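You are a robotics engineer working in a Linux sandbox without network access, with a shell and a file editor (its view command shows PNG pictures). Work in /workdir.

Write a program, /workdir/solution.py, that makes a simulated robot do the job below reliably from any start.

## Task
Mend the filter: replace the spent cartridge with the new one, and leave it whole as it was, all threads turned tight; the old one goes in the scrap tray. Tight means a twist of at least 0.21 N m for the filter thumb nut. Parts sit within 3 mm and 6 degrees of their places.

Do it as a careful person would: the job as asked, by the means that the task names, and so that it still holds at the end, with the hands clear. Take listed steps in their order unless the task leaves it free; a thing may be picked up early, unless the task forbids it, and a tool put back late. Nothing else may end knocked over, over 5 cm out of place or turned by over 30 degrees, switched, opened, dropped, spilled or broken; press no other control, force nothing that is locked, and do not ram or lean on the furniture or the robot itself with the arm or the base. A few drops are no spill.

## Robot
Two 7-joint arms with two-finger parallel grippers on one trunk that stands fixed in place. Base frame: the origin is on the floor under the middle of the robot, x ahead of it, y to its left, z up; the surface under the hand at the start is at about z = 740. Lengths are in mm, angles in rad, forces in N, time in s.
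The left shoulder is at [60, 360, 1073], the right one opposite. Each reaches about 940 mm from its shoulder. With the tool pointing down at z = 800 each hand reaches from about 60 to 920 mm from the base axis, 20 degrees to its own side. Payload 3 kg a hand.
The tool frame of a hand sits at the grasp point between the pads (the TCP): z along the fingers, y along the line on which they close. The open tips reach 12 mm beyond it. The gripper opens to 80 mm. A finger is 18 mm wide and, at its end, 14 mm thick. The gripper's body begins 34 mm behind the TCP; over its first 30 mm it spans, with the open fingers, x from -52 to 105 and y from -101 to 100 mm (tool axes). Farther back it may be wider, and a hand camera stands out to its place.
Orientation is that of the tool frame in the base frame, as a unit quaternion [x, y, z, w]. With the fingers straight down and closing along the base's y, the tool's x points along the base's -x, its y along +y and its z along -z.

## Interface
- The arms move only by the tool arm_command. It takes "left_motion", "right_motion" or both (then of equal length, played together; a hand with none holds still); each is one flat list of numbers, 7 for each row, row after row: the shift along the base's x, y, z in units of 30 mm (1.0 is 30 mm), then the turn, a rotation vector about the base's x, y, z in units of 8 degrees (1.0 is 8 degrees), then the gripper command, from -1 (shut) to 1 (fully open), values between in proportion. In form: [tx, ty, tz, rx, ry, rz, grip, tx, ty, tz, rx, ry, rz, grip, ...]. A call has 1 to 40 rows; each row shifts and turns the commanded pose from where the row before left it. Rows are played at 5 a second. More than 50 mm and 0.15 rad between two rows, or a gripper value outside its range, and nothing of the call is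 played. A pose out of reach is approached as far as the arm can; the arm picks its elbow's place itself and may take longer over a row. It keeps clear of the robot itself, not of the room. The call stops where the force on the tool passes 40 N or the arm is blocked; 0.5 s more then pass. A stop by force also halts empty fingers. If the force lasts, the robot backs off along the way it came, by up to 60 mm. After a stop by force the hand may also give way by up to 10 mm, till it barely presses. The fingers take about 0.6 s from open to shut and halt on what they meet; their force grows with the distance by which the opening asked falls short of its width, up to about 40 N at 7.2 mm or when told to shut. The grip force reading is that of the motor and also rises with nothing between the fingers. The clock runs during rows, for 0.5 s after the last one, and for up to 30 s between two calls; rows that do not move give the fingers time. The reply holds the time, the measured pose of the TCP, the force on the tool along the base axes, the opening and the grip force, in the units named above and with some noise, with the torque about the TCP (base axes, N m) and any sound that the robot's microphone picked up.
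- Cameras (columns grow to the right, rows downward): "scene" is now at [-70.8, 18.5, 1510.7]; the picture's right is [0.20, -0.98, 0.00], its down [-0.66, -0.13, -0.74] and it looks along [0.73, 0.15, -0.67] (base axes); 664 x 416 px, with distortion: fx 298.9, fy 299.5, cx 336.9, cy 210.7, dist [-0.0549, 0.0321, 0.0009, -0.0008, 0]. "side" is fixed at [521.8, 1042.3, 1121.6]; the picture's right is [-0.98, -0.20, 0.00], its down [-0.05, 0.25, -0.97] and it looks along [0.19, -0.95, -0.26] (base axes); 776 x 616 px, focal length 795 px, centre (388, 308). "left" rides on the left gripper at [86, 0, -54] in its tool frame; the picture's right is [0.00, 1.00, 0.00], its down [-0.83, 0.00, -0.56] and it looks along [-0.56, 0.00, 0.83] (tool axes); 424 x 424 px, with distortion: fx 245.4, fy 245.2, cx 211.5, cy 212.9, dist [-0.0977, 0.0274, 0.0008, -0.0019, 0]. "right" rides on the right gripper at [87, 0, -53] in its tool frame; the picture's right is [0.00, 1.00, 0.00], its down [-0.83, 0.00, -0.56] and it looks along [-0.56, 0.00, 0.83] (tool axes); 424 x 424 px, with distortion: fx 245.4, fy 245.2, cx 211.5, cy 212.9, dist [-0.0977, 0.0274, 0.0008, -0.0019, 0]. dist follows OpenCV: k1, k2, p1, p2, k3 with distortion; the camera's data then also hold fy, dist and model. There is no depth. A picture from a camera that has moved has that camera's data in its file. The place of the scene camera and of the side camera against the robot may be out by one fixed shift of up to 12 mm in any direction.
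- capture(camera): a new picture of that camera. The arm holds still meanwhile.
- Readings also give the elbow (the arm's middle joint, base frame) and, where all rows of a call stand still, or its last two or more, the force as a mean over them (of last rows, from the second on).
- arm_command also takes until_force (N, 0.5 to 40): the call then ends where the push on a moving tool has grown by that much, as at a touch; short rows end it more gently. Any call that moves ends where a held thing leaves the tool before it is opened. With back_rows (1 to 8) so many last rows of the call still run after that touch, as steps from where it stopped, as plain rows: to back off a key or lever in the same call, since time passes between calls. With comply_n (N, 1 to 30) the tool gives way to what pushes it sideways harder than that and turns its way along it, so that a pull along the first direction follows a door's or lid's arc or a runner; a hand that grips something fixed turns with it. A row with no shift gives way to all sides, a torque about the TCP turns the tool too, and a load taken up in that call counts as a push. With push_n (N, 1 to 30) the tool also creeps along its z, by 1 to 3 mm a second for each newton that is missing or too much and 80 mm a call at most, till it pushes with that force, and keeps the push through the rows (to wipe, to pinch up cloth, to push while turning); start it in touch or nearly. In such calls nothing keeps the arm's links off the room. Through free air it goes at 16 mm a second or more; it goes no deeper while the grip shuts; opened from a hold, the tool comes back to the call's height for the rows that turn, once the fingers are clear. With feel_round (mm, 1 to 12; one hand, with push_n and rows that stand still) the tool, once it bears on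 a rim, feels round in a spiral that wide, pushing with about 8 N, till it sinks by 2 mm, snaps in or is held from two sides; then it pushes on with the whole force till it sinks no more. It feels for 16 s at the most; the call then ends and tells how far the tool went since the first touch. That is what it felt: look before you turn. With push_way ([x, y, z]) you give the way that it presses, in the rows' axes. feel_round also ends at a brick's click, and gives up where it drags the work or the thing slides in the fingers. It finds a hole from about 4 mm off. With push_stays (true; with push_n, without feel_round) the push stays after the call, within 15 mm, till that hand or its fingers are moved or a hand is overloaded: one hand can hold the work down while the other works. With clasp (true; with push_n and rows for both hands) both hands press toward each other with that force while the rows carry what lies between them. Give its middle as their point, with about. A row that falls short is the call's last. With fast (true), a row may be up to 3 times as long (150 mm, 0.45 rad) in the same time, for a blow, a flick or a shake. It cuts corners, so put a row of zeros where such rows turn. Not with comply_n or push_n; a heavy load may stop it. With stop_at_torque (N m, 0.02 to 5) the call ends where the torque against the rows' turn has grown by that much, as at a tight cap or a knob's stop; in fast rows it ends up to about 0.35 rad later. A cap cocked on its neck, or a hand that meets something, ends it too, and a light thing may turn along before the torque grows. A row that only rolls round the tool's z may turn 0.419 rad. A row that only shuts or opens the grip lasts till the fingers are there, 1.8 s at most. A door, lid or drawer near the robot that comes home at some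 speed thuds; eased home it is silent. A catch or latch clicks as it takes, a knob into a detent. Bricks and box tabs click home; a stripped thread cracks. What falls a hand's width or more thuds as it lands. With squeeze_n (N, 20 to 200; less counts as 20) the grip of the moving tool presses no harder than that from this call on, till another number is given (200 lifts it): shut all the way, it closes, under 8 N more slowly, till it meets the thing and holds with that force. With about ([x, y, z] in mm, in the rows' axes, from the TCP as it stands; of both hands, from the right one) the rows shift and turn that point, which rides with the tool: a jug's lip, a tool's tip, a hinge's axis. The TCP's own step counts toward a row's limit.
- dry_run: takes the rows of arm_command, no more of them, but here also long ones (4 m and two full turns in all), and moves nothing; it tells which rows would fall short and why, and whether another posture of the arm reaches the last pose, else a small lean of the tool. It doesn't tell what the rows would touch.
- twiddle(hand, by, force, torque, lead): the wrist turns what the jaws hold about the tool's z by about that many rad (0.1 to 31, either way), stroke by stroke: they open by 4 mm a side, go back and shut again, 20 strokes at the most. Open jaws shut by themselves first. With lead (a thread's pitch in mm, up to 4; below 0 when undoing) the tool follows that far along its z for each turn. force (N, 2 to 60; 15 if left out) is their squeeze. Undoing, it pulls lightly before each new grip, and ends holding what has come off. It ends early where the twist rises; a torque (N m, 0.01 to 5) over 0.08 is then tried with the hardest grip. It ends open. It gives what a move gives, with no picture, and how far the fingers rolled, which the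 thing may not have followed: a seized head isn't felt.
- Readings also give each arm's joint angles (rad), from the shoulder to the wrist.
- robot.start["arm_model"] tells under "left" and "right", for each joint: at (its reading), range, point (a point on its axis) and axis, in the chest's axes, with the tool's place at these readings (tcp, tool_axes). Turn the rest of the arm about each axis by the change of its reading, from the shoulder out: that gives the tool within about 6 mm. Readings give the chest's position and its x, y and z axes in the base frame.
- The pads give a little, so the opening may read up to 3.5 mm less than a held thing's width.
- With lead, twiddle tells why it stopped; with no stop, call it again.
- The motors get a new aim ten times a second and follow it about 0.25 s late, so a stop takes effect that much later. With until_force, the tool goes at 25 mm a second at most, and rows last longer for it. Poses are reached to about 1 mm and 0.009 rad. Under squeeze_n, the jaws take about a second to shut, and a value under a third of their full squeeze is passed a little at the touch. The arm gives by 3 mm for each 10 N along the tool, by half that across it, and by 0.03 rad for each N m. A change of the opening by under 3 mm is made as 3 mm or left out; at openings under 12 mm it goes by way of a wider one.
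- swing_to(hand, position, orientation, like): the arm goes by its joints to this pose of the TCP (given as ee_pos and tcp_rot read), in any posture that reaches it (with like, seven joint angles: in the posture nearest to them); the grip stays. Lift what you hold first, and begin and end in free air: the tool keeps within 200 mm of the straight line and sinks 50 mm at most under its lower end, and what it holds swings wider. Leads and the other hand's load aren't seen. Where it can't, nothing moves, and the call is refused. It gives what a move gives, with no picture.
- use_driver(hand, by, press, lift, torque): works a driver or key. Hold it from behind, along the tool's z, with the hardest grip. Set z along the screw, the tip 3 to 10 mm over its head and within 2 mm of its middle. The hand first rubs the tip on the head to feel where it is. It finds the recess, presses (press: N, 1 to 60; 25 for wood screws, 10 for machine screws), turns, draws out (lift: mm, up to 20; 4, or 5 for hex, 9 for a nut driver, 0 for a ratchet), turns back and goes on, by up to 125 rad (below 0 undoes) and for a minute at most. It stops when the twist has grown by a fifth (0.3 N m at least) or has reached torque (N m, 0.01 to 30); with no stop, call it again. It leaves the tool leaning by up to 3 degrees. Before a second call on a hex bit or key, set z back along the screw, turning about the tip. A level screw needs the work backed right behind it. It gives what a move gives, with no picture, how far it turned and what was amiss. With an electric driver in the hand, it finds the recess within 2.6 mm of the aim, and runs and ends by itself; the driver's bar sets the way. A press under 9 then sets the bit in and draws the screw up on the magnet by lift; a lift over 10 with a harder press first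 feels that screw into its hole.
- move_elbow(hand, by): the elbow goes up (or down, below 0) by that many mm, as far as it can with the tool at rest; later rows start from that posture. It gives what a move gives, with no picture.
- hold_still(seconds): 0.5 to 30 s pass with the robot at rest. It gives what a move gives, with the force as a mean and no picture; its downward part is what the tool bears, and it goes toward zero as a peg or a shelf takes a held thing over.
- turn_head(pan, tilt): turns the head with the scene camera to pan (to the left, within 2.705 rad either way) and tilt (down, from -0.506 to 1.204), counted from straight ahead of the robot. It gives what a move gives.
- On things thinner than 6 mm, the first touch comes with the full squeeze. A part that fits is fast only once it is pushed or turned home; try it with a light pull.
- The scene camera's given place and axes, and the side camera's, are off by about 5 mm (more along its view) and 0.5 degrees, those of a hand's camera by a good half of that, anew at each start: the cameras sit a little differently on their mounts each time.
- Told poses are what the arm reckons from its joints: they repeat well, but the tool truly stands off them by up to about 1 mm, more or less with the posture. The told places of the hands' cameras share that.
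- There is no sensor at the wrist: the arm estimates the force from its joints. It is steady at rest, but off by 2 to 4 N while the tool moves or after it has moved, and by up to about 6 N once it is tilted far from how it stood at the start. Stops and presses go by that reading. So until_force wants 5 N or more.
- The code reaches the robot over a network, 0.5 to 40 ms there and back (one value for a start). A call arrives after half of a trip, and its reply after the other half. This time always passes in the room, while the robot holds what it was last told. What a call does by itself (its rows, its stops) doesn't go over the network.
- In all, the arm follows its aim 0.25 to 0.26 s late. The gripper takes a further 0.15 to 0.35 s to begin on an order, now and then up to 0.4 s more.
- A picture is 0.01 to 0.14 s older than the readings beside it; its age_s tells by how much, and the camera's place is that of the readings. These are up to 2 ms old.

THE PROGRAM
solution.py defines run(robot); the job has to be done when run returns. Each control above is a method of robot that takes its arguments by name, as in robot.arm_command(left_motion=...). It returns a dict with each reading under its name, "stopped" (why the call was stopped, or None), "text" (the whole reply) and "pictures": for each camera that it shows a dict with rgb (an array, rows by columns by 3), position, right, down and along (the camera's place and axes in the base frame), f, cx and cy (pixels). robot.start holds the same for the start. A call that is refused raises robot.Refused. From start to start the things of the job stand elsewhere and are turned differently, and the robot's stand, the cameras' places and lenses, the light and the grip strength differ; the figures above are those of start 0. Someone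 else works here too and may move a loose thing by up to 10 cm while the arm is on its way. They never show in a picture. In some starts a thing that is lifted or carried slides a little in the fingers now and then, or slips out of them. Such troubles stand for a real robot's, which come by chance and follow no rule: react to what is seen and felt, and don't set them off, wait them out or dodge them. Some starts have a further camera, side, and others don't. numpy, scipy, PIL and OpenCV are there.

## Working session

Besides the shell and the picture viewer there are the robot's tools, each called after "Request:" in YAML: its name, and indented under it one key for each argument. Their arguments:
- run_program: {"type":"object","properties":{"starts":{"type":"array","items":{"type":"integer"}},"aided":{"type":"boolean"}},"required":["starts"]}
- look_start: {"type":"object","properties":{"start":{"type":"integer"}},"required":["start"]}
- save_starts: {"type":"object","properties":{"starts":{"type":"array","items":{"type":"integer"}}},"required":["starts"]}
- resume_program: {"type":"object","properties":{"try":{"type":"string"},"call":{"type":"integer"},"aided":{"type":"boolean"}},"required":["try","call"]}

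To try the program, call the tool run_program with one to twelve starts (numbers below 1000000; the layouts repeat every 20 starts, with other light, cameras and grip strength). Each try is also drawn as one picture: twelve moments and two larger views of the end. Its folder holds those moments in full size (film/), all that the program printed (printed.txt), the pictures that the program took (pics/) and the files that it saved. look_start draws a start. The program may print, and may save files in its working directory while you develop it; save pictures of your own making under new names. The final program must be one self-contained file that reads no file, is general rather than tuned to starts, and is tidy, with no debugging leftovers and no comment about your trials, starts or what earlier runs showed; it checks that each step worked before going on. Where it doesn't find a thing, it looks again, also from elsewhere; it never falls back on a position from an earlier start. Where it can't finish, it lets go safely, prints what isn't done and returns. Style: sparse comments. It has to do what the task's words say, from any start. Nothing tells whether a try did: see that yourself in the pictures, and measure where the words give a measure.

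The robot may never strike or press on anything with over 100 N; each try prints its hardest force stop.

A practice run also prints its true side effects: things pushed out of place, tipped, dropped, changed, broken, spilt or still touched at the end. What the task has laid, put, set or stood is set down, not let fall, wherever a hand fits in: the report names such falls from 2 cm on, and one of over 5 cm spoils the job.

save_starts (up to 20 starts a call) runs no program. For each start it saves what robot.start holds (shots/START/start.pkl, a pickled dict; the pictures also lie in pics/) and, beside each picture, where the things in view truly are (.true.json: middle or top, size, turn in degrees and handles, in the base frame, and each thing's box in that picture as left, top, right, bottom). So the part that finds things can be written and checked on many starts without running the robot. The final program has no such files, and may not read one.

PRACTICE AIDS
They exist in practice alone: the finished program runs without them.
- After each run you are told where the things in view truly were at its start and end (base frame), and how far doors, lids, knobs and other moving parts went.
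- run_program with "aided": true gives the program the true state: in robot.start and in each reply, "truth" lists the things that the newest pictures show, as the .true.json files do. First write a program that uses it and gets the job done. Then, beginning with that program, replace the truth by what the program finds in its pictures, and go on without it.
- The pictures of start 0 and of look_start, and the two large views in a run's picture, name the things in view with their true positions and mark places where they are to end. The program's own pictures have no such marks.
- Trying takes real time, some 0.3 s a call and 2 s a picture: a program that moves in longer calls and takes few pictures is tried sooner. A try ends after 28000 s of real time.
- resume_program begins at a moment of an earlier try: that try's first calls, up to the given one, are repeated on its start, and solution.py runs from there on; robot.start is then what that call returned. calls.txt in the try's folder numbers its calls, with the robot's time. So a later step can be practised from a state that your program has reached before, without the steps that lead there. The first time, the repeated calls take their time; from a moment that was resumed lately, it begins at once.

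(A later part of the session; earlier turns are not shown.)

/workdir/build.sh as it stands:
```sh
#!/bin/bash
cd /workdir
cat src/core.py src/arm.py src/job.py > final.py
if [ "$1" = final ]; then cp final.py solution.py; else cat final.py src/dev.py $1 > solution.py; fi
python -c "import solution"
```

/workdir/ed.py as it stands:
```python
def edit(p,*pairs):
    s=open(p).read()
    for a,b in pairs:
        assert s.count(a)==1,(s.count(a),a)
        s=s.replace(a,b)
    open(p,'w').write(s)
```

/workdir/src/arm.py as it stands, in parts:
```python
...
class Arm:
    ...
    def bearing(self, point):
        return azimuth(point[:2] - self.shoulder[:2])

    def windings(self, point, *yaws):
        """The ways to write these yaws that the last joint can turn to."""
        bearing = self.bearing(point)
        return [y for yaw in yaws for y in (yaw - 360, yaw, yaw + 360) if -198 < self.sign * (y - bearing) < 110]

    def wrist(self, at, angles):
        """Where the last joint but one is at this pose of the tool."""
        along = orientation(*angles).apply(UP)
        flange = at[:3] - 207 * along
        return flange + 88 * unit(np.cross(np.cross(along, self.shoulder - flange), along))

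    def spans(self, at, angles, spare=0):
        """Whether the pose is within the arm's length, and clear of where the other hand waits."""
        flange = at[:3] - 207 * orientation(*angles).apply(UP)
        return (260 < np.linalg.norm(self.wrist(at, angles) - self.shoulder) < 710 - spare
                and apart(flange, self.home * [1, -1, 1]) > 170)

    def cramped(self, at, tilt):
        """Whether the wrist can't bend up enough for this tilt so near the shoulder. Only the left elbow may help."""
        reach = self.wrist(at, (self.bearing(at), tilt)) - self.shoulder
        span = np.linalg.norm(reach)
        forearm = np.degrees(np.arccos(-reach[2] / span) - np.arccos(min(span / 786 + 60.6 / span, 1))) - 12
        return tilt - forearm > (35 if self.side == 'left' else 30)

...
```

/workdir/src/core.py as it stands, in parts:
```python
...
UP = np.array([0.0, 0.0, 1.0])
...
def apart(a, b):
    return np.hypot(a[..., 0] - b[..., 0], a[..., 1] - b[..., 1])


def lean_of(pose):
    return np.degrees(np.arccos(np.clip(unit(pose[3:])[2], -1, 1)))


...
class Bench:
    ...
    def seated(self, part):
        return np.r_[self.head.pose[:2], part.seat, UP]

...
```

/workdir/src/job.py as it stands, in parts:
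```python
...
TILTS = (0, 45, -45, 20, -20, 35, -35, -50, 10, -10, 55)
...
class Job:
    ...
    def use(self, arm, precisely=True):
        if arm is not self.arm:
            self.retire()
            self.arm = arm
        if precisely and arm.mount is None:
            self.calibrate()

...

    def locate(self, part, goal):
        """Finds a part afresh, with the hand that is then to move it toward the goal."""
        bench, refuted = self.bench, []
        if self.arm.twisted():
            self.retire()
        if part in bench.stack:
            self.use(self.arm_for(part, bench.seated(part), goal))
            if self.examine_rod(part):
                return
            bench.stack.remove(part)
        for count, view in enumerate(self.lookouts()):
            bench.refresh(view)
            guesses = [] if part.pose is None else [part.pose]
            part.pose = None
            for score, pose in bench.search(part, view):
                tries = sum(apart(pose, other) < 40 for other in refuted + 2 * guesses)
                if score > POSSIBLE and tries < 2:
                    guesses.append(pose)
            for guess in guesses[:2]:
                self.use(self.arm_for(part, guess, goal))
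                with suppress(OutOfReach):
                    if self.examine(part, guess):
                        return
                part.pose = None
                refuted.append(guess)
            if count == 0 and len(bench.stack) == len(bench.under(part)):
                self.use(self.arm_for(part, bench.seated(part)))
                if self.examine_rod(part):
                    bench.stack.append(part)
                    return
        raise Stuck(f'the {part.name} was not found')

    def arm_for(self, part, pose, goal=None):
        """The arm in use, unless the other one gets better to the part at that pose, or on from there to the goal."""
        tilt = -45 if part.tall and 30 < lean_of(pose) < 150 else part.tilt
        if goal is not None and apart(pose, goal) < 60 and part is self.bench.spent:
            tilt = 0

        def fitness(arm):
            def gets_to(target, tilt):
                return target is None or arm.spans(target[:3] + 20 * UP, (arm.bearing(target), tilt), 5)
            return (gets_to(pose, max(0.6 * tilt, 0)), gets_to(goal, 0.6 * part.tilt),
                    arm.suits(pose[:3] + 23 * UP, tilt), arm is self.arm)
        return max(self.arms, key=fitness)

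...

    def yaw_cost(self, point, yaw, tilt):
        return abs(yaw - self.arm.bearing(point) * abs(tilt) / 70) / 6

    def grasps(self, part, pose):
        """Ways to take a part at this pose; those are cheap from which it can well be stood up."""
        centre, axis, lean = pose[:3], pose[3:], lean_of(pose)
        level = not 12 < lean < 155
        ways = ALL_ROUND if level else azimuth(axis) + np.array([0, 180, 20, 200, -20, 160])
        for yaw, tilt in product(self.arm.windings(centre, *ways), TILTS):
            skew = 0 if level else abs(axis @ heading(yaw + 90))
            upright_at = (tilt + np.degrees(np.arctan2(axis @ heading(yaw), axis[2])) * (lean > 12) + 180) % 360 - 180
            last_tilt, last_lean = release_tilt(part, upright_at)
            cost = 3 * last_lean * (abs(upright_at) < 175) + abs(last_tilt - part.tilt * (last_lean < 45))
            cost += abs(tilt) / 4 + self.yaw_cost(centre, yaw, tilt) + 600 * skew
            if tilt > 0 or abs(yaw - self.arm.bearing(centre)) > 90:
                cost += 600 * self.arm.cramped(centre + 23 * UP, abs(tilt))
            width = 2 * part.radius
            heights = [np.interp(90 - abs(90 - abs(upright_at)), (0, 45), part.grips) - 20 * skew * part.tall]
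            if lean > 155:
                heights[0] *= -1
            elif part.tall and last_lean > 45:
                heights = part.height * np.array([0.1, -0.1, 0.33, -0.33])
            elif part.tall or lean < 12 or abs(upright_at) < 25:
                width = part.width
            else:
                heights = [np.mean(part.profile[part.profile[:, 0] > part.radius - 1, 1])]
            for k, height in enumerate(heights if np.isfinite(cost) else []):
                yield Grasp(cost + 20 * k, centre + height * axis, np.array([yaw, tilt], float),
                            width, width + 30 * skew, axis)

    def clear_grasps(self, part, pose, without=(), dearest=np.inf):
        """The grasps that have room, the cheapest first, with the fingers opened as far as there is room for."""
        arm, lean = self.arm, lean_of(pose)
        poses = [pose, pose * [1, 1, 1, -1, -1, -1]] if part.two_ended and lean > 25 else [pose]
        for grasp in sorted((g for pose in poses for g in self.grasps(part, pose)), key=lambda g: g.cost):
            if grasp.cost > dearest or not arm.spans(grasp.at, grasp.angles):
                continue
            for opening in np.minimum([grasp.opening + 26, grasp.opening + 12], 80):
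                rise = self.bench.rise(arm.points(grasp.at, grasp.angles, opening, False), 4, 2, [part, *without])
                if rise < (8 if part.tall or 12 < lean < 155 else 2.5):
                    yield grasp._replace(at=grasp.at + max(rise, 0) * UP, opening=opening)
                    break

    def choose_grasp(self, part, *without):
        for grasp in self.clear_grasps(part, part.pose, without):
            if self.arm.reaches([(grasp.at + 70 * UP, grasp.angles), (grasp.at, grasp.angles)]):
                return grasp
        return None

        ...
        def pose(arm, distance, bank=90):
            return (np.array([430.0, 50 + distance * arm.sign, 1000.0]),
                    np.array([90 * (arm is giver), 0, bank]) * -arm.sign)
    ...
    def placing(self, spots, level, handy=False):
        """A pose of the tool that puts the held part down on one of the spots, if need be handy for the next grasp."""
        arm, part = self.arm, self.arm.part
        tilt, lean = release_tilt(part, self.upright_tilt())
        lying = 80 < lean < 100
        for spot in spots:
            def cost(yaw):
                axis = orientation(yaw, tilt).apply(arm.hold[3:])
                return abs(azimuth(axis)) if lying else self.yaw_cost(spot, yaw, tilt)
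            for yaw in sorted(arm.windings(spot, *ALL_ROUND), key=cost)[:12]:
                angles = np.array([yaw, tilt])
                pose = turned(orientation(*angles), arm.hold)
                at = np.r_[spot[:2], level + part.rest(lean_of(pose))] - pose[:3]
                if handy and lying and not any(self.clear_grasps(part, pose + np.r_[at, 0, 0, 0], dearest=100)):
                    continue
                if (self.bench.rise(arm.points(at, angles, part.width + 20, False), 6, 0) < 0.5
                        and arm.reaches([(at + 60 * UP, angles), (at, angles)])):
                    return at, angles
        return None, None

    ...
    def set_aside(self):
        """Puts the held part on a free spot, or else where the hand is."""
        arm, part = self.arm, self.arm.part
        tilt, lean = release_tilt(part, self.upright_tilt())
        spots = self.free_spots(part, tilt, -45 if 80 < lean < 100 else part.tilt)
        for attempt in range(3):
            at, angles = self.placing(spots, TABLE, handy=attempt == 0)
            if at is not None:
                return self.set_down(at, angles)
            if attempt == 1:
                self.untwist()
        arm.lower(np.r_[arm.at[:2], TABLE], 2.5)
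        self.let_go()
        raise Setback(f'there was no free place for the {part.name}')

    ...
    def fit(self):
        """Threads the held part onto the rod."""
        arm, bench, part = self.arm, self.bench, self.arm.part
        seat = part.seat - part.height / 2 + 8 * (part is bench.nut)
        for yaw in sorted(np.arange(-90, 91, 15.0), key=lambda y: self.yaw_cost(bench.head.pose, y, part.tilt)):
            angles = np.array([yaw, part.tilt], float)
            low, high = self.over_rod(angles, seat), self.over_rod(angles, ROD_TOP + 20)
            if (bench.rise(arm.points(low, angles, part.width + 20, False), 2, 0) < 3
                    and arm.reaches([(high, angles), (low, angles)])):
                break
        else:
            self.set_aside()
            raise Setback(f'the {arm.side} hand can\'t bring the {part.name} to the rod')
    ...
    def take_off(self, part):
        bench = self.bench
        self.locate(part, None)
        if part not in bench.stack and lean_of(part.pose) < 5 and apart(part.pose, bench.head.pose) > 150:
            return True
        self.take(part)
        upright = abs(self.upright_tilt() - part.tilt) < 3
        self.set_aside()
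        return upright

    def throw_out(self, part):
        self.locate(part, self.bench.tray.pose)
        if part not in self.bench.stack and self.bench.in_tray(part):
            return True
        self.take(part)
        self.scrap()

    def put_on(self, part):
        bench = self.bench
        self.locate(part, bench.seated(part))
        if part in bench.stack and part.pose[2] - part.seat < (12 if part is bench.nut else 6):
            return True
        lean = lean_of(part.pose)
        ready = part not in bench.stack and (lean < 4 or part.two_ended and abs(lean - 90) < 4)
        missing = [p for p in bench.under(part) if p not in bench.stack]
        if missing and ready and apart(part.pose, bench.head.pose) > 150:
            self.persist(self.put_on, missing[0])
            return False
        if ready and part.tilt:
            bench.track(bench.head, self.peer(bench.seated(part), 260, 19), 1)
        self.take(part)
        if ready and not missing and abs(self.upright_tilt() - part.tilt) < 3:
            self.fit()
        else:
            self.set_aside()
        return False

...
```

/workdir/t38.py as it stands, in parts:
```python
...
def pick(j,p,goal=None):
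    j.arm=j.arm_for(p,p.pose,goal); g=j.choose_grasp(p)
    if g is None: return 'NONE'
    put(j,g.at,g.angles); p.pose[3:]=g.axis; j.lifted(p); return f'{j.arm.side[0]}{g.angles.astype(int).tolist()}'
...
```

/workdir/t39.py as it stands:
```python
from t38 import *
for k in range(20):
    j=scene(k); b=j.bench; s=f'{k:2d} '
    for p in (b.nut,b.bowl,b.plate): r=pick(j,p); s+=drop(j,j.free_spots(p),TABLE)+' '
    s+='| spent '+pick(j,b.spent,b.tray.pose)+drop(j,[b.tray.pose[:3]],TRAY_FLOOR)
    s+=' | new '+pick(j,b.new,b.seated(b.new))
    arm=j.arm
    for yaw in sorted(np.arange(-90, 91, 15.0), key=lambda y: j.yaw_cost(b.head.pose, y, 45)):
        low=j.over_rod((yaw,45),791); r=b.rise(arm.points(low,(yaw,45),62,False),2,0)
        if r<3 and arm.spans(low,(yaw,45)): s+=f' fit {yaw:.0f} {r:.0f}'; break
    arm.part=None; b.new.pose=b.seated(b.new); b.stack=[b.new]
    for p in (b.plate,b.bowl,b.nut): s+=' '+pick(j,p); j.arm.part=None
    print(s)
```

```bash
cd /workdir && python t39.py 2>&1 | cut -c1-230 | tail -24; python t53.py 2>&1 | cut -c1-200 | tail -32; cat t40.py
```

```text
 0 [524, 35] [509, 199] [431, 57] | spent l[-15, 45][639, 322][0, 45] | new l[-30, 45] fit -15 -0 l[0, 0] l[0, 0] l[0, 0]
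 1 [410, -2] [473, 146] [379, -91] | spent l[-15, 45][614, 239][0, 45] | new l[-15, 45] fit -15 -5 l[0, 0] l[0, 0] l[0, 0]
 2 [445, -71] [448, 123] [443, -161] | spent l[-15, 45][590, 231][-15, 45] | new l[-30, 45] fit -15 -7 l[0, 0] l[0, 0] l[0, 0]
 3 [436, 70] [395, -137] [471, 173] | spent l[-15, 45][644, 245][0, 45] | new l[-30, 45] fit -15 -7 l[0, 0] l[0, 0] l[0, 0]
 4 [433, 112] [475, -110] [429, 202] | spent l[-15, 45][595, 292][0, 45] | new l[-30, 45] fit -15 -7 l[0, 0] l[0, 0] l[0, 0]
 5 [544, 142] [472, -118] [520, 50] | spent l[-15, 45][675, 261][0, 45] | new l[-15, 45] fit -15 -7 l[0, 0] l[0, 0] l[0, 0]
 6 [468, -113] [501, 51] [474, 216] | spent l[-15, 45][643, 174][-15, 45] | new l[-30, 45] fit -15 -6 l[0, 0] l[0, 0] l[0, 0]
 7 [440, 97] [412, -171] [401, 10] | spent l[-15, 45][619, 174][-15, 45] | new l[-30, 45] fit -15 -7 l[0, 0] l[0, 0] l[0, 0]
 8 [498, -65] [478, 130] [410, -15] | spent l[-15, 45][653, 232][-15, 45] | new l[-30, 45] fit -15 -5 l[0, 0] l[0, 0] l[0, 0]
 9 [461, 38] [418, 185] [374, 1] | spent r[15, 45][591, 160][30, 45] | new r[-6, -45] fit 15 1 r[0, 0] r[0, 0] r[0, 0]
10 [474, -72] [470, 95] [464, 248] | spent l[-15, 45][664, 237][0, 45] | new l[-30, 45] fit -15 -4 l[0, 0] l[0, 0] l[0, 0]
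11 [526, 122] [546, -147] [523, 33] | spent l[-15, 45][700, 257][0, 45] | new l[-15, 45] fit -15 -7 l[0, 0] l[0, 0] l[0, 0]
12 [459, 14] [361, -145] [434, 105] | spent l[-30, 45][607, 117][-15, 45] | new l[-30, 45] fit -30 -7 l[0, 0] l[0, 0] l[0, 0]
13 [558, -13] [564, 150] [469, 19] | spent l[-15, 45][708, 286][0, 45] | new l[-30, 45] fit -15 -7 l[0, 0] l[0, 0] l[0, 0]
14 [465, -162] [435, 92] [405, -72] | spent l[-15, 45][604, 203][-15, 45] | new l[-30, 45] fit -15 -7 l[0, 0] l[0, 0] l[0, 0]
15 [456, -104] [430, 75] [455, -194] | spent l[-15, 45][602, 153][-15, 45] | new l[-30, 45] fit -15 -7 l[0, 0] l[0, 0] l[0, 0]
16 [484, -143] [505, 22] [467, 186] | spent l[-30, 45][639, 140][-15, 45] | new l[-30, 45] fit -30 -0 l[0, 0] l[0, 0] l[0, 0]
17 [406, 63] [503, 193] [401, -26] | spent l[-15, 45][649, 311][-15, 45] | new l[-15, 45] fit -15 0 l[0, 0] l[0, 0] l[0, 0]
18 [470, -111] [453, 52] [450, -204] | spent l[-15, 45][581, 176][-15, 45] | new l[-30, 45] fit -15 -7 l[0, 0] l[0, 0] l[0, 0]
19 [469, 56] [482, -137] [432, 144] | spent l[-15, 45][596, 236][-15, 45] | new l[-15, 45] fit -15 -7 l[0, 0] l[0, 0] l[0, 0]
Counter({'new 1': 101, 'bowl1': 69, 'new 2': 51, 'bowl2': 51, 'bowl3': 34, 'bowl2!': 5, 'loop': 4, 'new 2!': 2, 'new 3': 1, 'bowl3!': 1, 'new 1!': 1})
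new 2 5 new  [707 -76] 90 az19: l[19, 0] nothandy >[570, -231][0, 0] r[0, -45]
loop 1 new  [557  31] 90 az-143: l[36, 35] >[445, 296][0, -50] r[75, 35] >[384, 222][30, 35] r[30, 35] >[384, 222][30, 35] r[30, 35] >[384, 222][30, 35] r[30, 35] >[384, 222][30, 35]
bowl2! 6 bowl [476  55] 90 az-169: l[10, 35]! >[501, 51][-30, -50] l[0, 0]
bowl2! 13 bowl [550 188] 90 az79: l[-100, 35]! >[564, 150][-15, -50] l[0, 0]
new 2! 16 new  [ 625 -260] 90 az-169: r[11, 35]! >[431, -281][15, -50] l[-60, 45]
bowl3! 14 bowl [561  89] 90 az-141: l[58, -45]! >[405, -12][-150, -45] l[29, -45] >[435, -297][-60, 45] r[0, 0]
bowl2! 13 bowl [660 119] 90 az84: l[84, -45]! >[552, -178][-30, 45] l[0, 0]
loop 19 new  [546  70] 90 az2: l[1, 35] >[384, -24][30, -50] l[-30, 35] >[432, -276][-75, 35] l[-75, 35] >[432, -276][-75, 35] l[-75, 35] >[432, -276][-75, 35] l[-75, 35] >[432, -276][-75, 35]
new 2! 1 new  [531 -47] 90 az-114: r[66, 35]! >[466, -228][15, -50] l[-30, 45]
bowl2! 6 bowl [ 566 -114] 90 az-140: r[39, 35]! >[436, -277][15, -50] r[0, 0]
new 2 5 new  [615 -67] 90 az175: l[-5, 0] nothandy >[570, -231][0, 0] r[0, -45]
new 1! 13 new  [ 697 -133] 90 az4: r[184, -45]!
loop 18 new  [ 665 -312] 0 az0: r[0, 35] >[431, 261][90, 35] r[60, 35] >[431, 261][60, 35] r[60, 35] >[431, 261][60, 35] r[60, 35] >[431, 261][60, 35] r[60, 35] >[431, 261][60, 35]
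loop 7 new  [ 650 -164] 90 az-8: r[171, 35] >[430, -293][0, -50] l[-165, 20] >[491, 287][0, 20] l[0, 20] >[491, 287][0, 20] l[0, 20] >[491, 287][0, 20] l[0, 20] >[491, 287][0, 20]
bowl2! 13 bowl [545 146] 90 az-140: l[40, 35]! >[564, 150][-15, -50] l[0, 0]
from t38 import *
rng=np.random.default_rng(0); fails=[]; N={}
for it in range(500):
    k=it%20; j=scene(k); b=j.bench; b.new.pose=None
    p=b.parts[it//20%5]; b.stack={b.nut:[b.spent,b.plate,b.bowl],b.bowl:[b.spent,b.plate],b.plate:[b.spent],b.spent:[],b.new:[]}[p]
    for q in b.parts:
        if q not in b.stack: q.pose=None
    while True:
        xy=b.head.pose[:3]+heading(rng.uniform(0,360))*rng.uniform(50,220)
        lean=rng.choice([0,180] if p.height<50 else [0,90,90,90]); ax=heading(rng.uniform(0,360))*np.sin(np.radians(lean))+UP*np.cos(np.radians(lean))
        fl=b.floor(xy)[0]; pose=np.r_[xy[:2],fl+p.rest(lean),ax]
        if 0<fl<780 and b.rise(p.points(pose),0.01,0,[p])<0.5 and b.rise(rings(pose,[(p.radius,0)]),0.01,0,[p])<0.5: break
    p.pose=pose; j.arm=j.arm_for(p,pose); g=j.choose_grasp(p); r=0
    if g is None:
        r=1; j.arm=[a for a in j.arms if a is not j.arm][0]
        if j.choose_grasp(p) is None:
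            r=2
            if j.choose_grasp(p,*b.stack) is None: r=3
    N.setdefault(p.name,[0,0,0,0])[r]+=1
    if r:
        w=b.board.pose[3:]*np.sign(b.board.pose[4]); d=pose[:3]-b.head.pose[:3]; e=pose[:3]-b.board.pose[:3]
        fails.append((p.name,r,int(lean),int(d@np.cross(w,UP)),int(d@w),'bd',int(e@np.cross(w,UP)),int(e@w),int(azimuth(ax)),int(fl)))
print(N)
for f in sorted(fails): print(*f)
```

```bash
cd /workdir && cat > e3.py <<'E'
from ed import edit
edit('src/job.py',
("""    def yaw_cost(self, point, yaw, tilt):
        return abs(yaw - self.arm.bearing(point) * abs(tilt) / 70) / 6

    def grasps(self, part, pose):
""","""    def grasps(self, arm, part, pose):
"""),
("product(self.arm.windings(centre, *ways), TILTS)","product(arm.windings(centre, *ways), TILTS)"),
("""            cost += abs(tilt) / 4 + self.yaw_cost(centre, yaw, tilt) + 600 * skew
            if tilt > 0 or abs(yaw - self.arm.bearing(centre)) > 90:
                cost += 600 * self.arm.cramped(centre + 23 * UP, abs(tilt))
""","""            cost += 60 * (abs(upright_at - part.tilt) > 3) + abs(tilt) / 4 + arm.awkward(centre, yaw, tilt) + 600 * skew
            if tilt > 0 or abs(yaw - arm.bearing(centre)) > 90:
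                cost += 600 * arm.cramped(centre + 23 * UP, abs(tilt))
"""),
("def clear_grasps(self, part, pose, without=(), dearest=np.inf):","def clear_grasps(self, arm, part, pose, without=(), dearest=np.inf):"),
("""        arm, lean = self.arm, lean_of(pose)
        poses = [pose""","""        lean = lean_of(pose)
        poses = [pose"""),
("self.grasps(part, pose))","self.grasps(arm, part, pose))"),
("self.clear_grasps(part, part.pose, without)","self.clear_grasps(self.arm, part, part.pose, without)"),
("else self.yaw_cost(spot, yaw, tilt)","else arm.awkward(spot, yaw, tilt)"),
("key=lambda y: self.yaw_cost(bench.head.pose, y, part.tilt)","key=lambda y: arm.awkward(bench.head.pose, y, part.tilt)"),
("""                if handy and lying and not any(self.clear_grasps(part, pose + np.r_[at, 0, 0, 0], dearest=100)):
                    continue
""","""                pose[:3] += at
                if handy and not any(self.clear_grasps(self.arm_for(part, pose), part, pose, (), 55 + 105 * lying)):
                    continue
"""),
("handy=attempt == 0)","handy=part.tall and attempt == 0)"))
edit('src/arm.py',
("""    def wrist(self, at, angles):""","""    def awkward(self, point, yaw, tilt):
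        \"\"\"A small cost for turning the tool from its easiest yaw.\"\"\"
        return abs(yaw - self.bearing(point) * abs(tilt) / 70) / 6

    def wrist(self, at, angles):"""))
E
python e3.py; ./build.sh; sed -i 's/j.yaw_cost(/j.arm.awkward(/' t39.py; python t39.py 2>&1 | cut -c1-230 | tail -24; python t53.py 2>&1 | cut -c1-200 | tail -32
```

```text
 0 [524, 35] [509, 199] [431, 57] | spent l[-15, 45][639, 322][0, 45] | new l[-30, 45] fit -15 -0 l[0, 0] l[0, 0] l[0, 0]
 1 [410, -2] [473, 146] [379, -91] | spent l[-15, 45][614, 239][0, 45] | new l[-15, 45] fit -15 -5 l[0, 0] l[0, 0] l[0, 0]
 2 [445, -71] [448, 123] [443, -161] | spent l[-15, 45][590, 231][-15, 45] | new l[-30, 45] fit -15 -7 l[0, 0] l[0, 0] l[0, 0]
 3 [436, 70] [395, -137] [471, 173] | spent l[-15, 45][644, 245][0, 45] | new l[-30, 45] fit -15 -7 l[0, 0] l[0, 0] l[0, 0]
 4 [433, 112] [475, -110] [429, 202] | spent l[-15, 45][595, 292][0, 45] | new l[-30, 45] fit -15 -7 l[0, 0] l[0, 0] l[0, 0]
 5 [544, 142] [472, -118] [520, 50] | spent l[-15, 45][675, 261][0, 45] | new l[-15, 45] fit -15 -7 l[0, 0] l[0, 0] l[0, 0]
 6 [468, -113] [501, 51] [474, 216] | spent l[-15, 45][643, 174][-15, 45] | new l[-30, 45] fit -15 -6 l[0, 0] l[0, 0] l[0, 0]
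 7 [440, 97] [412, -171] [401, 10] | spent l[-15, 45][619, 174][-15, 45] | new l[-30, 45] fit -15 -7 l[0, 0] l[0, 0] l[0, 0]
 8 [498, -65] [478, 130] [410, -15] | spent l[-15, 45][653, 232][-15, 45] | new l[-30, 45] fit -15 -5 l[0, 0] l[0, 0] l[0, 0]
 9 [461, 38] [418, 185] [374, 1] | spent r[15, 45][591, 160][30, 45] | new r[-6, -45] fit 15 1 r[0, 0] r[0, 0] r[0, 0]
10 [474, -72] [470, 95] [464, 248] | spent l[-15, 45][664, 237][0, 45] | new l[-30, 45] fit -15 -4 l[0, 0] l[0, 0] l[0, 0]
11 [526, 122] [546, -147] [523, 33] | spent l[-15, 45][700, 257][0, 45] | new l[-15, 45] fit -15 -7 l[0, 0] l[0, 0] l[0, 0]
12 [459, 14] [361, -145] [434, 105] | spent l[-30, 45][607, 117][-15, 45] | new l[-30, 45] fit -30 -7 l[0, 0] l[0, 0] l[0, 0]
13 [558, -13] [564, 150] [469, 19] | spent l[-15, 45][708, 286][0, 45] | new l[-30, 45] fit -15 -7 l[0, 0] l[0, 0] l[0, 0]
14 [465, -162] [435, 92] [405, -72] | spent l[-15, 45][604, 203][-15, 45] | new l[-30, 45] fit -15 -7 l[0, 0] l[0, 0] l[0, 0]
15 [456, -104] [430, 75] [455, -194] | spent l[-15, 45][602, 153][-15, 45] | new l[-30, 45] fit -15 -7 l[0, 0] l[0, 0] l[0, 0]
16 [484, -143] [505, 22] [467, 186] | spent l[-30, 45][639, 140][-15, 45] | new l[-30, 45] fit -30 -0 l[0, 0] l[0, 0] l[0, 0]
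17 [406, 63] [503, 193] [401, -26] | spent l[-15, 45][649, 311][-15, 45] | new l[-15, 45] fit -15 0 l[0, 0] l[0, 0] l[0, 0]
18 [470, -111] [453, 52] [450, -204] | spent l[-15, 45][581, 176][-15, 45] | new l[-30, 45] fit -15 -7 l[0, 0] l[0, 0] l[0, 0]
19 [469, 56] [482, -137] [432, 144] | spent l[-15, 45][596, 236][-15, 45] | new l[-15, 45] fit -15 -7 l[0, 0] l[0, 0] l[0, 0]
Counter({'new 1': 101, 'bowl1': 69, 'new 2': 54, 'bowl2': 51, 'bowl3': 31, 'bowl2!': 5, 'loop': 3, 'new 2!': 2, 'new 3': 1, 'new 3!': 1, 'bowl3!': 1, 'new 1!': 1})
loop 11 bowl [642 -32] 90 az64: l[63, 0] >[550, -42][0, 0] l[0, 0] >[550, -42][0, 0] l[0, 0] >[550, -42][0, 0] l[0, 0] >[550, -42][0, 0] l[0, 0] >[550, -42][0, 0]
new 3! 1 new  [557  31] 90 az-143: l[36, 35] >[445, 296][-75, -50] r[75, 35] ! >[466, -258][-30, 35] l[-45, 45]
bowl2! 6 bowl [476  55] 90 az-169: l[10, 35]! >[501, 51][-30, -50] l[0, 0]
bowl2! 13 bowl [550 188] 90 az79: l[-100, 35]! >[564, 150][-15, -50] l[0, 0]
new 2! 16 new  [ 625 -260] 90 az-169: r[11, 35]! >[431, -281][15, -50] l[-60, 45]
loop 11 bowl [639 -72] 90 az-11: l[-11, 0] >[550, -42][0, 0] l[0, 0] >[550, -42][0, 0] l[0, 0] >[550, -42][0, 0] l[0, 0] >[550, -42][0, 0] l[0, 0] >[550, -42][0, 0]
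bowl3! 14 bowl [561  89] 90 az-141: l[58, -45]! >[405, -12][-150, -45] l[29, -45] >[435, -297][-60, 45] r[0, 0]
bowl2! 13 bowl [660 119] 90 az84: l[84, -45]! >[552, -178][-30, 45] l[0, 0]
new 2! 1 new  [531 -47] 90 az-114: r[66, 35]! >[466, -228][15, -50] l[-30, 45]
bowl2! 6 bowl [ 566 -114] 90 az-140: r[39, 35]! >[436, -277][15, -50] r[0, 0]
new 1! 13 new  [ 697 -133] 90 az4: r[184, -45]!
loop 11 bowl [ 686 -108] 90 az69: l[69, 0] >[550, -42][0, 0] l[0, 0] >[550, -42][0, 0] l[0, 0] >[550, -42][0, 0] l[0, 0] >[550, -42][0, 0] l[0, 0] >[550, -42][0, 0]
bowl2! 13 bowl [545 146] 90 az-140: l[40, 35]! >[564, 150][-15, -50] l[0, 0]
```

```bash
cd /workdir && cat > e4.py <<'E'
from ed import edit
edit('src/job.py',
("""    def locate(self, part, goal):
        \"\"\"Finds a part afresh, with the hand that is then to move it toward the goal.\"\"\"""","""    def locate(self, part):
        \"\"\"Finds a part afresh, with the hand that is then to move it.\"\"\""""),
("self.use(self.arm_for(part, bench.seated(part), goal))","self.use(self.arm_for(part, bench.seated(part)))"),
("self.use(self.arm_for(part, guess, goal))","self.use(self.arm_for(part, guess))"),
("""    def arm_for(self, part, pose, goal=None):
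        \"\"\"The arm in use, unless the other one gets better to the part at that pose, or on from there to the goal.\"\"\"
        tilt = -45 if part.tall and 30 < lean_of(pose) < 150 else part.tilt
        if goal is not None and apart(pose, goal) < 60 and part is self.bench.spent:
            tilt = 0
""","""    def arm_for(self, part, pose):
        \"\"\"The arm in use, unless the other one gets better to the part at that pose, or on to where it belongs.\"\"\"
        bench = self.bench
        goal = bench.tray.pose if part is bench.spent else bench.seated(part)
        tilt = -45 if part.tall and 30 < lean_of(pose) < 150 else part.tilt
        if part is bench.spent and apart(pose, goal) < 60:
            tilt = 0
"""),
("return target is None or arm.spans(","return arm.spans("),
("self.locate(part, None)","self.locate(part)"),
("self.locate(part, self.bench.tray.pose)","self.locate(part)"),
("self.locate(part, bench.seated(part))","self.locate(part)"))
E
python e4.py; ./build.sh; sed -i 's/j.arm_for(p,p.pose,goal)/j.arm_for(p,p.pose)/' t38.py; python t39.py 2>&1 | cut -c1-230 | tail -24; python t53.py 2>&1 | cut -c1-200 | tail -32
```

```text
 0 [524, 35] [509, 199] [431, 57] | spent l[-15, 45][639, 322][0, 45] | new l[-30, 45] fit -15 -0 l[0, 0] l[0, 0] l[0, 0]
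 1 [410, -2] [473, 146] [379, -91] | spent l[-15, 45][614, 239][0, 45] | new l[-15, 45] fit -15 -5 l[0, 0] l[0, 0] l[0, 0]
 2 [445, -71] [448, 123] [443, -161] | spent l[-15, 45][590, 231][-15, 45] | new l[-30, 45] fit -15 -7 l[0, 0] l[0, 0] l[0, 0]
 3 [436, 70] [395, -137] [471, 173] | spent l[-15, 45][644, 245][0, 45] | new l[-30, 45] fit -15 -7 l[0, 0] l[0, 0] l[0, 0]
 4 [433, 112] [475, -110] [429, 202] | spent l[-15, 45][595, 292][0, 45] | new l[-30, 45] fit -15 -7 l[0, 0] l[0, 0] l[0, 0]
 5 [544, 142] [472, -118] [520, 50] | spent l[-15, 45][675, 261][0, 45] | new l[-15, 45] fit -15 -7 l[0, 0] l[0, 0] l[0, 0]
 6 [468, -113] [501, 51] [474, 216] | spent l[-15, 45][643, 174][-15, 45] | new l[-30, 45] fit -15 -6 l[0, 0] l[0, 0] l[0, 0]
 7 [440, 97] [412, -171] [401, 10] | spent l[-15, 45][619, 174][-15, 45] | new l[-30, 45] fit -15 -7 l[0, 0] l[0, 0] l[0, 0]
 8 [498, -65] [478, 130] [410, -15] | spent l[-15, 45][653, 232][-15, 45] | new l[-30, 45] fit -15 -5 l[0, 0] l[0, 0] l[0, 0]
 9 [461, 38] [418, 185] [374, 1] | spent r[15, 45][591, 160][30, 45] | new r[-6, -45] fit 15 1 r[0, 0] r[0, 0] r[0, 0]
10 [474, -72] [470, 95] [464, 248] | spent l[-15, 45][664, 237][0, 45] | new l[-30, 45] fit -15 -4 l[0, 0] l[0, 0] l[0, 0]
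11 [526, 122] [546, -147] [523, 33] | spent l[-15, 45][700, 257][0, 45] | new l[-15, 45] fit -15 -7 l[0, 0] l[0, 0] l[0, 0]
12 [459, 14] [361, -145] [434, 105] | spent l[-30, 45][607, 117][-15, 45] | new l[-30, 45] fit -30 -7 l[0, 0] l[0, 0] l[0, 0]
13 [558, -13] [564, 150] [469, 19] | spent l[-15, 45][708, 286][0, 45] | new l[-30, 45] fit -15 -7 l[0, 0] l[0, 0] l[0, 0]
14 [465, -162] [435, 92] [405, -72] | spent l[-15, 45][604, 203][-15, 45] | new l[-30, 45] fit -15 -7 l[0, 0] l[0, 0] l[0, 0]
15 [456, -104] [430, 75] [455, -194] | spent l[-15, 45][602, 153][-15, 45] | new l[-30, 45] fit -15 -7 l[0, 0] l[0, 0] l[0, 0]
16 [484, -143] [505, 22] [467, 186] | spent l[-30, 45][639, 140][-15, 45] | new l[-30, 45] fit -30 -0 l[0, 0] l[0, 0] l[0, 0]
17 [406, 63] [503, 193] [401, -26] | spent l[-15, 45][649, 311][-15, 45] | new l[-15, 45] fit -15 0 l[0, 0] l[0, 0] l[0, 0]
18 [470, -111] [453, 52] [450, -204] | spent l[-15, 45][581, 176][-15, 45] | new l[-30, 45] fit -15 -7 l[0, 0] l[0, 0] l[0, 0]
19 [469, 56] [482, -137] [432, 144] | spent l[-15, 45][596, 236][-15, 45] | new l[-15, 45] fit -15 -7 l[0, 0] l[0, 0] l[0, 0]
Counter({'new 1': 101, 'bowl1': 69, 'new 2': 54, 'bowl2': 51, 'bowl3': 34, 'bowl2!': 5, 'new 2!': 2, 'new 3': 1, 'new 3!': 1, 'bowl3!': 1, 'new 1!': 1})
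new 3! 1 new  [557  31] 90 az-143: l[36, 35] >[445, 296][-75, -50] r[75, 35] ! >[466, -258][-30, 35] l[-45, 45]
bowl2! 6 bowl [476  55] 90 az-169: l[10, 35]! >[501, 51][-30, -50] l[0, 0]
bowl2! 13 bowl [550 188] 90 az79: l[-100, 35]! >[564, 150][-15, -50] l[0, 0]
new 2! 16 new  [ 625 -260] 90 az-169: r[11, 35]! >[431, -281][15, -50] l[-60, 45]
bowl3! 14 bowl [561  89] 90 az-141: l[58, -45]! >[405, -12][-150, -45] l[29, -45] >[435, -297][-60, 45] r[0, 0]
bowl2! 13 bowl [660 119] 90 az84: l[84, -45]! >[552, -178][-30, 45] l[0, 0]
new 2! 1 new  [531 -47] 90 az-114: r[66, 35]! >[466, -228][15, -50] l[-30, 45]
bowl2! 6 bowl [ 566 -114] 90 az-140: r[39, 35]! >[436, -277][15, -50] r[0, 0]
new 1! 13 new  [ 697 -133] 90 az4: r[184, -45]!
bowl2! 13 bowl [545 146] 90 az-140: l[40, 35]! >[564, 150][-15, -50] l[0, 0]
```

Request:
run_program:
  starts: [112,120,121,122,123,124,125,126,127,128,132,169]

```text
start 112: the program ran to its end; ended at 839 s after 319 calls; force stops 0; side effects: none; picture: runs/034_start112/film.png
truly, at the start (base frame, mm): filter head middle [655.0, -69.0, 828.0], turned -108.0 degrees; new cartridge middle [524.0, -135.0, 786.0], turned 43.0 degrees; pressure plate middle [655.0, -69.0, 874.0], turned -108.0 degrees; filter bowl middle [655.0, -69.0, 840.0], turned -108.0 degrees; filter thumb nut middle [655.0, -69.0, 896.0], turned -108.0 degrees; spent cartridge middle [655.0, -69.0, 828.0], turned -108.0 degrees; scrap top [607.0, 117.0, 753.0], turned -93.0 degrees; scrap tray middle [607.0, 117.0, 764.0], turned -93.0 degrees; filter parts board middle [635.0, -85.0, 744.0], turned -93.0 degrees; water filter leaflet middle [902.0, 155.0, 873.0], turned -90.0 degrees
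truly, at the end (base frame, mm): filter head middle [654.0, -68.0, 828.0], turned -108.0 degrees; new cartridge middle [654.0, -68.0, 828.0], turned 14.0 degrees; pressure plate middle [653.0, -68.0, 874.0], turned -108.0 degrees; filter bowl middle [654.0, -69.0, 840.0], turned -108.0 degrees; filter thumb nut middle [654.0, -68.0, 896.0], turned -89.0 degrees; spent cartridge middle [607.0, 117.0, 790.0], turned -78.0 degrees; scrap top [606.0, 118.0, 753.0], turned -93.0 degrees
Setback: the new cartridge has moved
The filter has its new cartridge and is tight; the spent one is in the scrap tray.
cpu 36 pics 81

start 120: the program ran to its end; ended at 823 s after 298 calls; force stops 0; side effects: none; picture: runs/034_start120/film.png
truly, at the start (base frame, mm): filter head middle [711.0, 113.0, 828.0], turned -67.0 degrees; new cartridge middle [637.0, -82.0, 786.0], turned -92.0 degrees; pressure plate middle [711.0, 113.0, 874.0], turned -67.0 degrees; filter bowl middle [711.0, 113.0, 840.0], turned -67.0 degrees; filter thumb nut middle [711.0, 113.0, 896.0], turned -67.0 degrees; spent cartridge middle [711.0, 113.0, 828.0], turned -67.0 degrees; scrap top [639.0, 321.0, 753.0], turned -85.0 degrees; scrap tray middle [639.0, 321.0, 764.0], turned -85.0 degrees
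truly, at the end (base frame, mm): filter head middle [712.0, 113.0, 828.0], turned -67.0 degrees; new cartridge middle [712.0, 113.0, 828.0], turned -77.0 degrees; pressure plate middle [712.0, 113.0, 874.0], turned -68.0 degrees; filter bowl middle [713.0, 113.0, 840.0], turned -67.0 degrees; filter thumb nut middle [712.0, 113.0, 896.0], turned -67.0 degrees; spent cartridge middle [638.0, 323.0, 790.0], turned -37.0 degrees; scrap top [639.0, 321.0, 753.0], turned -85.0 degrees
The filter has its new cartridge and is tight; the spent one is in the scrap tray.
cpu 39 pics 75

start 121: the program ran to its end; ended at 1004 s after 430 calls; force stops 0; side effects: none; picture: runs/034_start121/film.png
truly, at the start (base frame, mm): filter head middle [663.0, 43.0, 828.0], turned -88.0 degrees; new cartridge middle [543.0, -105.0, 786.0], turned -67.0 degrees; pressure plate middle [663.0, 43.0, 874.0], turned -88.0 degrees; filter bowl middle [663.0, 43.0, 840.0], turned -88.0 degrees; filter thumb nut middle [663.0, 43.0, 896.0], turned -88.0 degrees; spent cartridge middle [663.0, 43.0, 828.0], turned -88.0 degrees; scrap top [614.0, 239.0, 753.0], turned -91.0 degrees; scrap tray middle [614.0, 239.0, 764.0], turned -91.0 degrees
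truly, at the end (base frame, mm): filter head middle [662.0, 43.0, 828.0], turned -90.0 degrees; new cartridge middle [662.0, 43.0, 828.0], turned -55.0 degrees; pressure plate middle [662.0, 43.0, 874.0], turned -90.0 degrees; filter bowl middle [661.0, 43.0, 840.0], turned -157.0 degrees; filter thumb nut middle [662.0, 43.0, 896.0], turned -77.0 degrees; spent cartridge middle [615.0, 237.0, 790.0], turned -59.0 degrees; scrap top [614.0, 239.0, 753.0], turned -91.0 degrees
Setback: the new cartridge slipped out
The filter has its new cartridge and is tight; the spent one is in the scrap tray.
cpu 48 pics 97

start 122: the program ran to its end; ended at 841 s after 311 calls; force stops 0; side effects: none; picture: runs/034_start122/film.png
truly, at the start (base frame, mm): filter head middle [622.0, 20.0, 828.0], turned -98.0 degrees; new cartridge middle [596.0, -178.0, 786.0], turned -169.0 degrees; pressure plate middle [622.0, 20.0, 874.0], turned -98.0 degrees; filter bowl middle [622.0, 20.0, 840.0], turned -98.0 degrees; filter thumb nut middle [622.0, 20.0, 896.0], turned -98.0 degrees; spent cartridge middle [622.0, 20.0, 828.0], turned -98.0 degrees; scrap top [590.0, 231.0, 753.0], turned -91.0 degrees; scrap tray middle [590.0, 231.0, 764.0], turned -91.0 degrees; filter parts board middle [627.0, 30.0, 744.0], turned -91.0 degrees
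truly, at the end (base frame, mm): filter head middle [622.0, 20.0, 828.0], turned -98.0 degrees; new cartridge middle [622.0, 20.0, 828.0], turned -153.0 degrees; pressure plate middle [622.0, 21.0, 874.0], turned -99.0 degrees; filter bowl middle [622.0, 20.0, 840.0], turned -98.0 degrees; filter thumb nut middle [622.0, 20.0, 896.0], turned -95.0 degrees; spent cartridge middle [588.0, 232.0, 790.0], turned -68.0 degrees; scrap top [590.0, 231.0, 753.0], turned -91.0 degrees
The filter has its new cartridge and is tight; the spent one is in the scrap tray.
cpu 35 pics 75

start 123: the program ran to its end; ended at 825 s after 302 calls; force stops 0; side effects: none; picture: runs/034_start123/film.png
truly, at the start (base frame, mm): filter head middle [638.0, 53.0, 828.0], turned -97.0 degrees; new cartridge middle [558.0, -112.0, 786.0], turned -78.0 degrees; pressure plate middle [638.0, 53.0, 874.0], turned -97.0 degrees; filter bowl middle [638.0, 53.0, 840.0], turned -97.0 degrees; filter thumb nut middle [638.0, 53.0, 896.0], turned -97.0 degrees; spent cartridge middle [638.0, 53.0, 828.0], turned -97.0 degrees; scrap top [644.0, 244.0, 753.0], turned -93.0 degrees; scrap tray middle [644.0, 244.0, 764.0], turned -93.0 degrees
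truly, at the end (base frame, mm): filter head middle [637.0, 53.0, 828.0], turned -98.0 degrees; new cartridge middle [637.0, 52.0, 828.0], turned -79.0 degrees; pressure plate middle [638.0, 52.0, 874.0], turned -98.0 degrees; filter bowl middle [637.0, 52.0, 840.0], turned -98.0 degrees; filter thumb nut middle [637.0, 53.0, 896.0], turned -98.0 degrees; spent cartridge middle [645.0, 242.0, 790.0], turned -66.0 degrees; scrap top [644.0, 244.0, 753.0], turned -93.0 degrees
The filter has its new cartridge and is tight; the spent one is in the scrap tray.
cpu 34 pics 75

start 124: the program ran to its end; ended at 897 s after 336 calls; force stops 0; side effects: none; picture: runs/034_start124/film.png
truly, at the start (base frame, mm): filter head middle [640.0, 125.0, 828.0], turned -76.0 degrees; new cartridge middle [645.0, -73.0, 786.0], turned 135.0 degrees; pressure plate middle [640.0, 125.0, 874.0], turned -76.0 degrees; filter bowl middle [640.0, 125.0, 840.0], turned -76.0 degrees; filter thumb nut middle [640.0, 125.0, 896.0], turned -76.0 degrees; spent cartridge middle [640.0, 125.0, 828.0], turned -76.0 degrees; scrap top [595.0, 292.0, 753.0], turned -87.0 degrees; scrap tray middle [595.0, 292.0, 764.0], turned -87.0 degrees
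truly, at the end (base frame, mm): filter head middle [640.0, 125.0, 828.0], turned -76.0 degrees; new cartridge middle [640.0, 125.0, 828.0], turned 135.0 degrees; pressure plate middle [639.0, 125.0, 874.0], turned -76.0 degrees; filter bowl middle [639.0, 125.0, 840.0], turned -76.0 degrees; filter thumb nut middle [640.0, 125.0, 896.0], turned -70.0 degrees; spent cartridge middle [597.0, 291.0, 790.0], turned -76.0 degrees; scrap top [595.0, 292.0, 753.0], turned -87.0 degrees
Setback: stopped in row 15 (left hand): the arm was blocked (forearm on something outside); the commanded pose is now the measured one
The filter has its new cartridge and is tight; the spent one is in the scrap tray.
cpu 37 pics 83

start 125: the program ran to its end; ended at 825 s after 302 calls; force stops 0; side effects: none; picture: runs/034_start125/film.png
truly, at the start (base frame, mm): filter head middle [727.0, 63.0, 828.0], turned -74.0 degrees; new cartridge middle [632.0, -71.0, 786.0], turned -85.0 degrees; pressure plate middle [727.0, 63.0, 874.0], turned -74.0 degrees; filter bowl middle [727.0, 63.0, 840.0], turned -74.0 degrees; filter thumb nut middle [727.0, 63.0, 896.0], turned -74.0 degrees; spent cartridge middle [727.0, 63.0, 828.0], turned -74.0 degrees; scrap top [675.0, 262.0, 753.0], turned -86.0 degrees; scrap tray middle [675.0, 262.0, 764.0], turned -86.0 degrees; filter parts board middle [730.0, 65.0, 744.0], turned -86.0 degrees
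truly, at the end (base frame, mm): filter head middle [727.0, 64.0, 828.0], turned -75.0 degrees; new cartridge middle [728.0, 64.0, 828.0], turned -86.0 degrees; pressure plate middle [727.0, 64.0, 874.0], turned -75.0 degrees; filter bowl middle [728.0, 63.0, 840.0], turned -75.0 degrees; filter thumb nut middle [727.0, 64.0, 896.0], turned -67.0 degrees; spent cartridge middle [654.0, 241.0, 790.0], turned -60.0 degrees
The filter has its new cartridge and is tight; the spent one is in the scrap tray.
cpu 32 pics 78

start 126: the program ran to its end; ended at 854 s after 306 calls; force stops 0; side effects: none; picture: runs/034_start126/film.png
truly, at the start (base frame, mm): filter head middle [716.0, -9.0, 828.0], turned -84.0 degrees; new cartridge middle [554.0, -253.0, 786.0], turned 62.0 degrees; pressure plate middle [716.0, -9.0, 874.0], turned -84.0 degrees; filter bowl middle [716.0, -9.0, 840.0], turned -84.0 degrees; filter thumb nut middle [716.0, -9.0, 896.0], turned -84.0 degrees; spent cartridge middle [716.0, -9.0, 828.0], turned -84.0 degrees; scrap top [643.0, 174.0, 753.0], turned -91.0 degrees; scrap tray middle [643.0, 174.0, 764.0], turned -91.0 degrees; filter parts board middle [679.0, -27.0, 744.0], turned -91.0 degrees
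truly, at the end (base frame, mm): filter head middle [717.0, -9.0, 828.0], turned -84.0 degrees; new cartridge middle [717.0, -10.0, 828.0], turned 83.0 degrees; pressure plate middle [717.0, -10.0, 874.0], turned -72.0 degrees; filter bowl middle [717.0, -10.0, 840.0], turned -84.0 degrees; filter thumb nut middle [717.0, -9.0, 896.0], turned -61.0 degrees; spent cartridge middle [642.0, 197.0, 790.0], turned -87.0 degrees; scrap top [643.0, 174.0, 753.0], turned -91.0 degrees
The filter has its new cartridge and is tight; the spent one is in the scrap tray.
cpu 37 pics 77

start 127: the program ran to its end; ended at 845 s after 315 calls; force stops 0; side effects: none; picture: runs/034_start127/film.png
truly, at the start (base frame, mm): filter head middle [615.0, -1.0, 828.0], turned -112.0 degrees; new cartridge middle [582.0, -140.0, 786.0], turned 137.0 degrees; pressure plate middle [615.0, -1.0, 874.0], turned -112.0 degrees; filter bowl middle [615.0, -1.0, 840.0], turned -112.0 degrees; filter thumb nut middle [615.0, -1.0, 896.0], turned -112.0 degrees; spent cartridge middle [615.0, -1.0, 828.0], turned -112.0 degrees; scrap top [618.0, 175.0, 753.0], turned -96.0 degrees; scrap tray middle [618.0, 175.0, 764.0], turned -96.0 degrees; water filter leaflet middle [913.0, 230.0, 873.0], turned -91.0 degrees; filter parts board middle [636.0, -29.0, 744.0], turned -96.0 degrees
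truly, at the end (base frame, mm): filter head middle [615.0, -1.0, 828.0], turned -112.0 degrees; new cartridge middle [616.0, -2.0, 828.0], turned 151.0 degrees; pressure plate middle [616.0, -1.0, 874.0], turned -112.0 degrees; filter bowl middle [616.0, -1.0, 840.0], turned -112.0 degrees; filter thumb nut middle [615.0, -1.0, 896.0], turned -97.0 degrees; spent cartridge middle [619.0, 179.0, 790.0], turned -103.0 degrees; scrap top [619.0, 175.0, 753.0], turned -96.0 degrees
The filter has its new cartridge and is tight; the spent one is in the scrap tray.
cpu 31 pics 75

start 128: the program ran to its end; ended at 892 s after 333 calls; force stops 0; side effects: none; picture: runs/034_start128/film.png
truly, at the start (base frame, mm): filter head middle [671.0, 48.0, 828.0], turned -96.0 degrees; new cartridge middle [648.0, -155.0, 786.0], turned 74.0 degrees; pressure plate middle [671.0, 48.0, 874.0], turned -96.0 degrees; filter bowl middle [671.0, 48.0, 840.0], turned -96.0 degrees; filter thumb nut middle [671.0, 48.0, 896.0], turned -96.0 degrees; spent cartridge middle [671.0, 48.0, 828.0], turned -96.0 degrees; scrap top [653.0, 232.0, 753.0], turned -93.0 degrees; scrap tray middle [653.0, 232.0, 764.0], turned -93.0 degrees; filter parts board middle [683.0, 30.0, 744.0], turned -93.0 degrees
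truly, at the end (base frame, mm): filter head middle [671.0, 48.0, 828.0], turned -96.0 degrees; new cartridge middle [672.0, 47.0, 828.0], turned 89.0 degrees; pressure plate middle [670.0, 48.0, 874.0], turned -170.0 degrees; filter bowl middle [672.0, 48.0, 840.0], turned -97.0 degrees; filter thumb nut middle [671.0, 48.0, 896.0], turned -106.0 degrees; spent cartridge middle [651.0, 227.0, 790.0], turned -80.0 degrees; scrap top [653.0, 232.0, 753.0], turned -93.0 degrees
Setback: the pressure plate has moved
The filter has its new cartridge and is tight; the spent one is in the scrap tray.
cpu 46 pics 85

start 132: the program ran to its end; ended at 806 s after 299 calls; force stops 0; side effects: none; picture: runs/034_start132/film.png
truly, at the start (base frame, mm): filter head middle [655.0, -69.0, 828.0], turned -108.0 degrees; new cartridge middle [524.0, -135.0, 786.0], turned 43.0 degrees; pressure plate middle [655.0, -69.0, 874.0], turned -108.0 degrees; filter bowl middle [655.0, -69.0, 840.0], turned -108.0 degrees; filter thumb nut middle [655.0, -69.0, 896.0], turned -108.0 degrees; spent cartridge middle [655.0, -69.0, 828.0], turned -108.0 degrees; scrap top [607.0, 117.0, 753.0], turned -93.0 degrees; scrap tray middle [607.0, 117.0, 764.0], turned -93.0 degrees; water filter leaflet middle [902.0, 155.0, 873.0], turned -90.0 degrees
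truly, at the end (base frame, mm): filter head middle [654.0, -69.0, 828.0], turned -107.0 degrees; new cartridge middle [655.0, -69.0, 828.0], turned 44.0 degrees; pressure plate middle [655.0, -69.0, 874.0], turned -106.0 degrees; filter bowl middle [654.0, -70.0, 840.0], turned -108.0 degrees; filter thumb nut middle [654.0, -69.0, 896.0], turned -90.0 degrees; spent cartridge middle [607.0, 112.0, 790.0], turned -78.0 degrees; scrap top [607.0, 117.0, 753.0], turned -93.0 degrees
The filter has its new cartridge and is tight; the spent one is in the scrap tray.
cpu 32 pics 75

start 169: the program ran to its end; ended at 925 s after 435 calls; force stops 0; side effects: none; picture: runs/034_start169/film.png
truly, at the start (base frame, mm): filter head middle [676.0, -33.0, 828.0], turned -81.0 degrees; new cartridge middle [475.0, -125.0, 760.0], turned 104.0 degrees; pressure plate middle [676.0, -33.0, 874.0], turned -81.0 degrees; filter bowl middle [676.0, -33.0, 840.0], turned -81.0 degrees; filter thumb nut middle [676.0, -33.0, 896.0], turned -81.0 degrees; spent cartridge middle [676.0, -33.0, 828.0], turned -81.0 degrees; scrap top [591.0, 160.0, 753.0], turned -85.0 degrees; scrap tray middle [591.0, 160.0, 764.0], turned -85.0 degrees; filter parts board middle [649.0, -35.0, 744.0], turned -85.0 degrees
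truly, at the end (base frame, mm): filter head middle [675.0, -33.0, 828.0], turned -81.0 degrees; new cartridge middle [675.0, -32.0, 828.0], turned 150.0 degrees; pressure plate middle [675.0, -32.0, 874.0], turned -80.0 degrees; filter bowl middle [675.0, -31.0, 840.0], turned -79.0 degrees; filter thumb nut middle [675.0, -33.0, 896.0], turned 175.0 degrees; spent cartridge middle [591.0, 162.0, 790.0], turned -66.0 degrees; scrap top [591.0, 161.0, 753.0], turned -85.0 degrees
The filter has its new cartridge and is tight; the spent one is in the scrap tray.
cpu 34 pics 75
```

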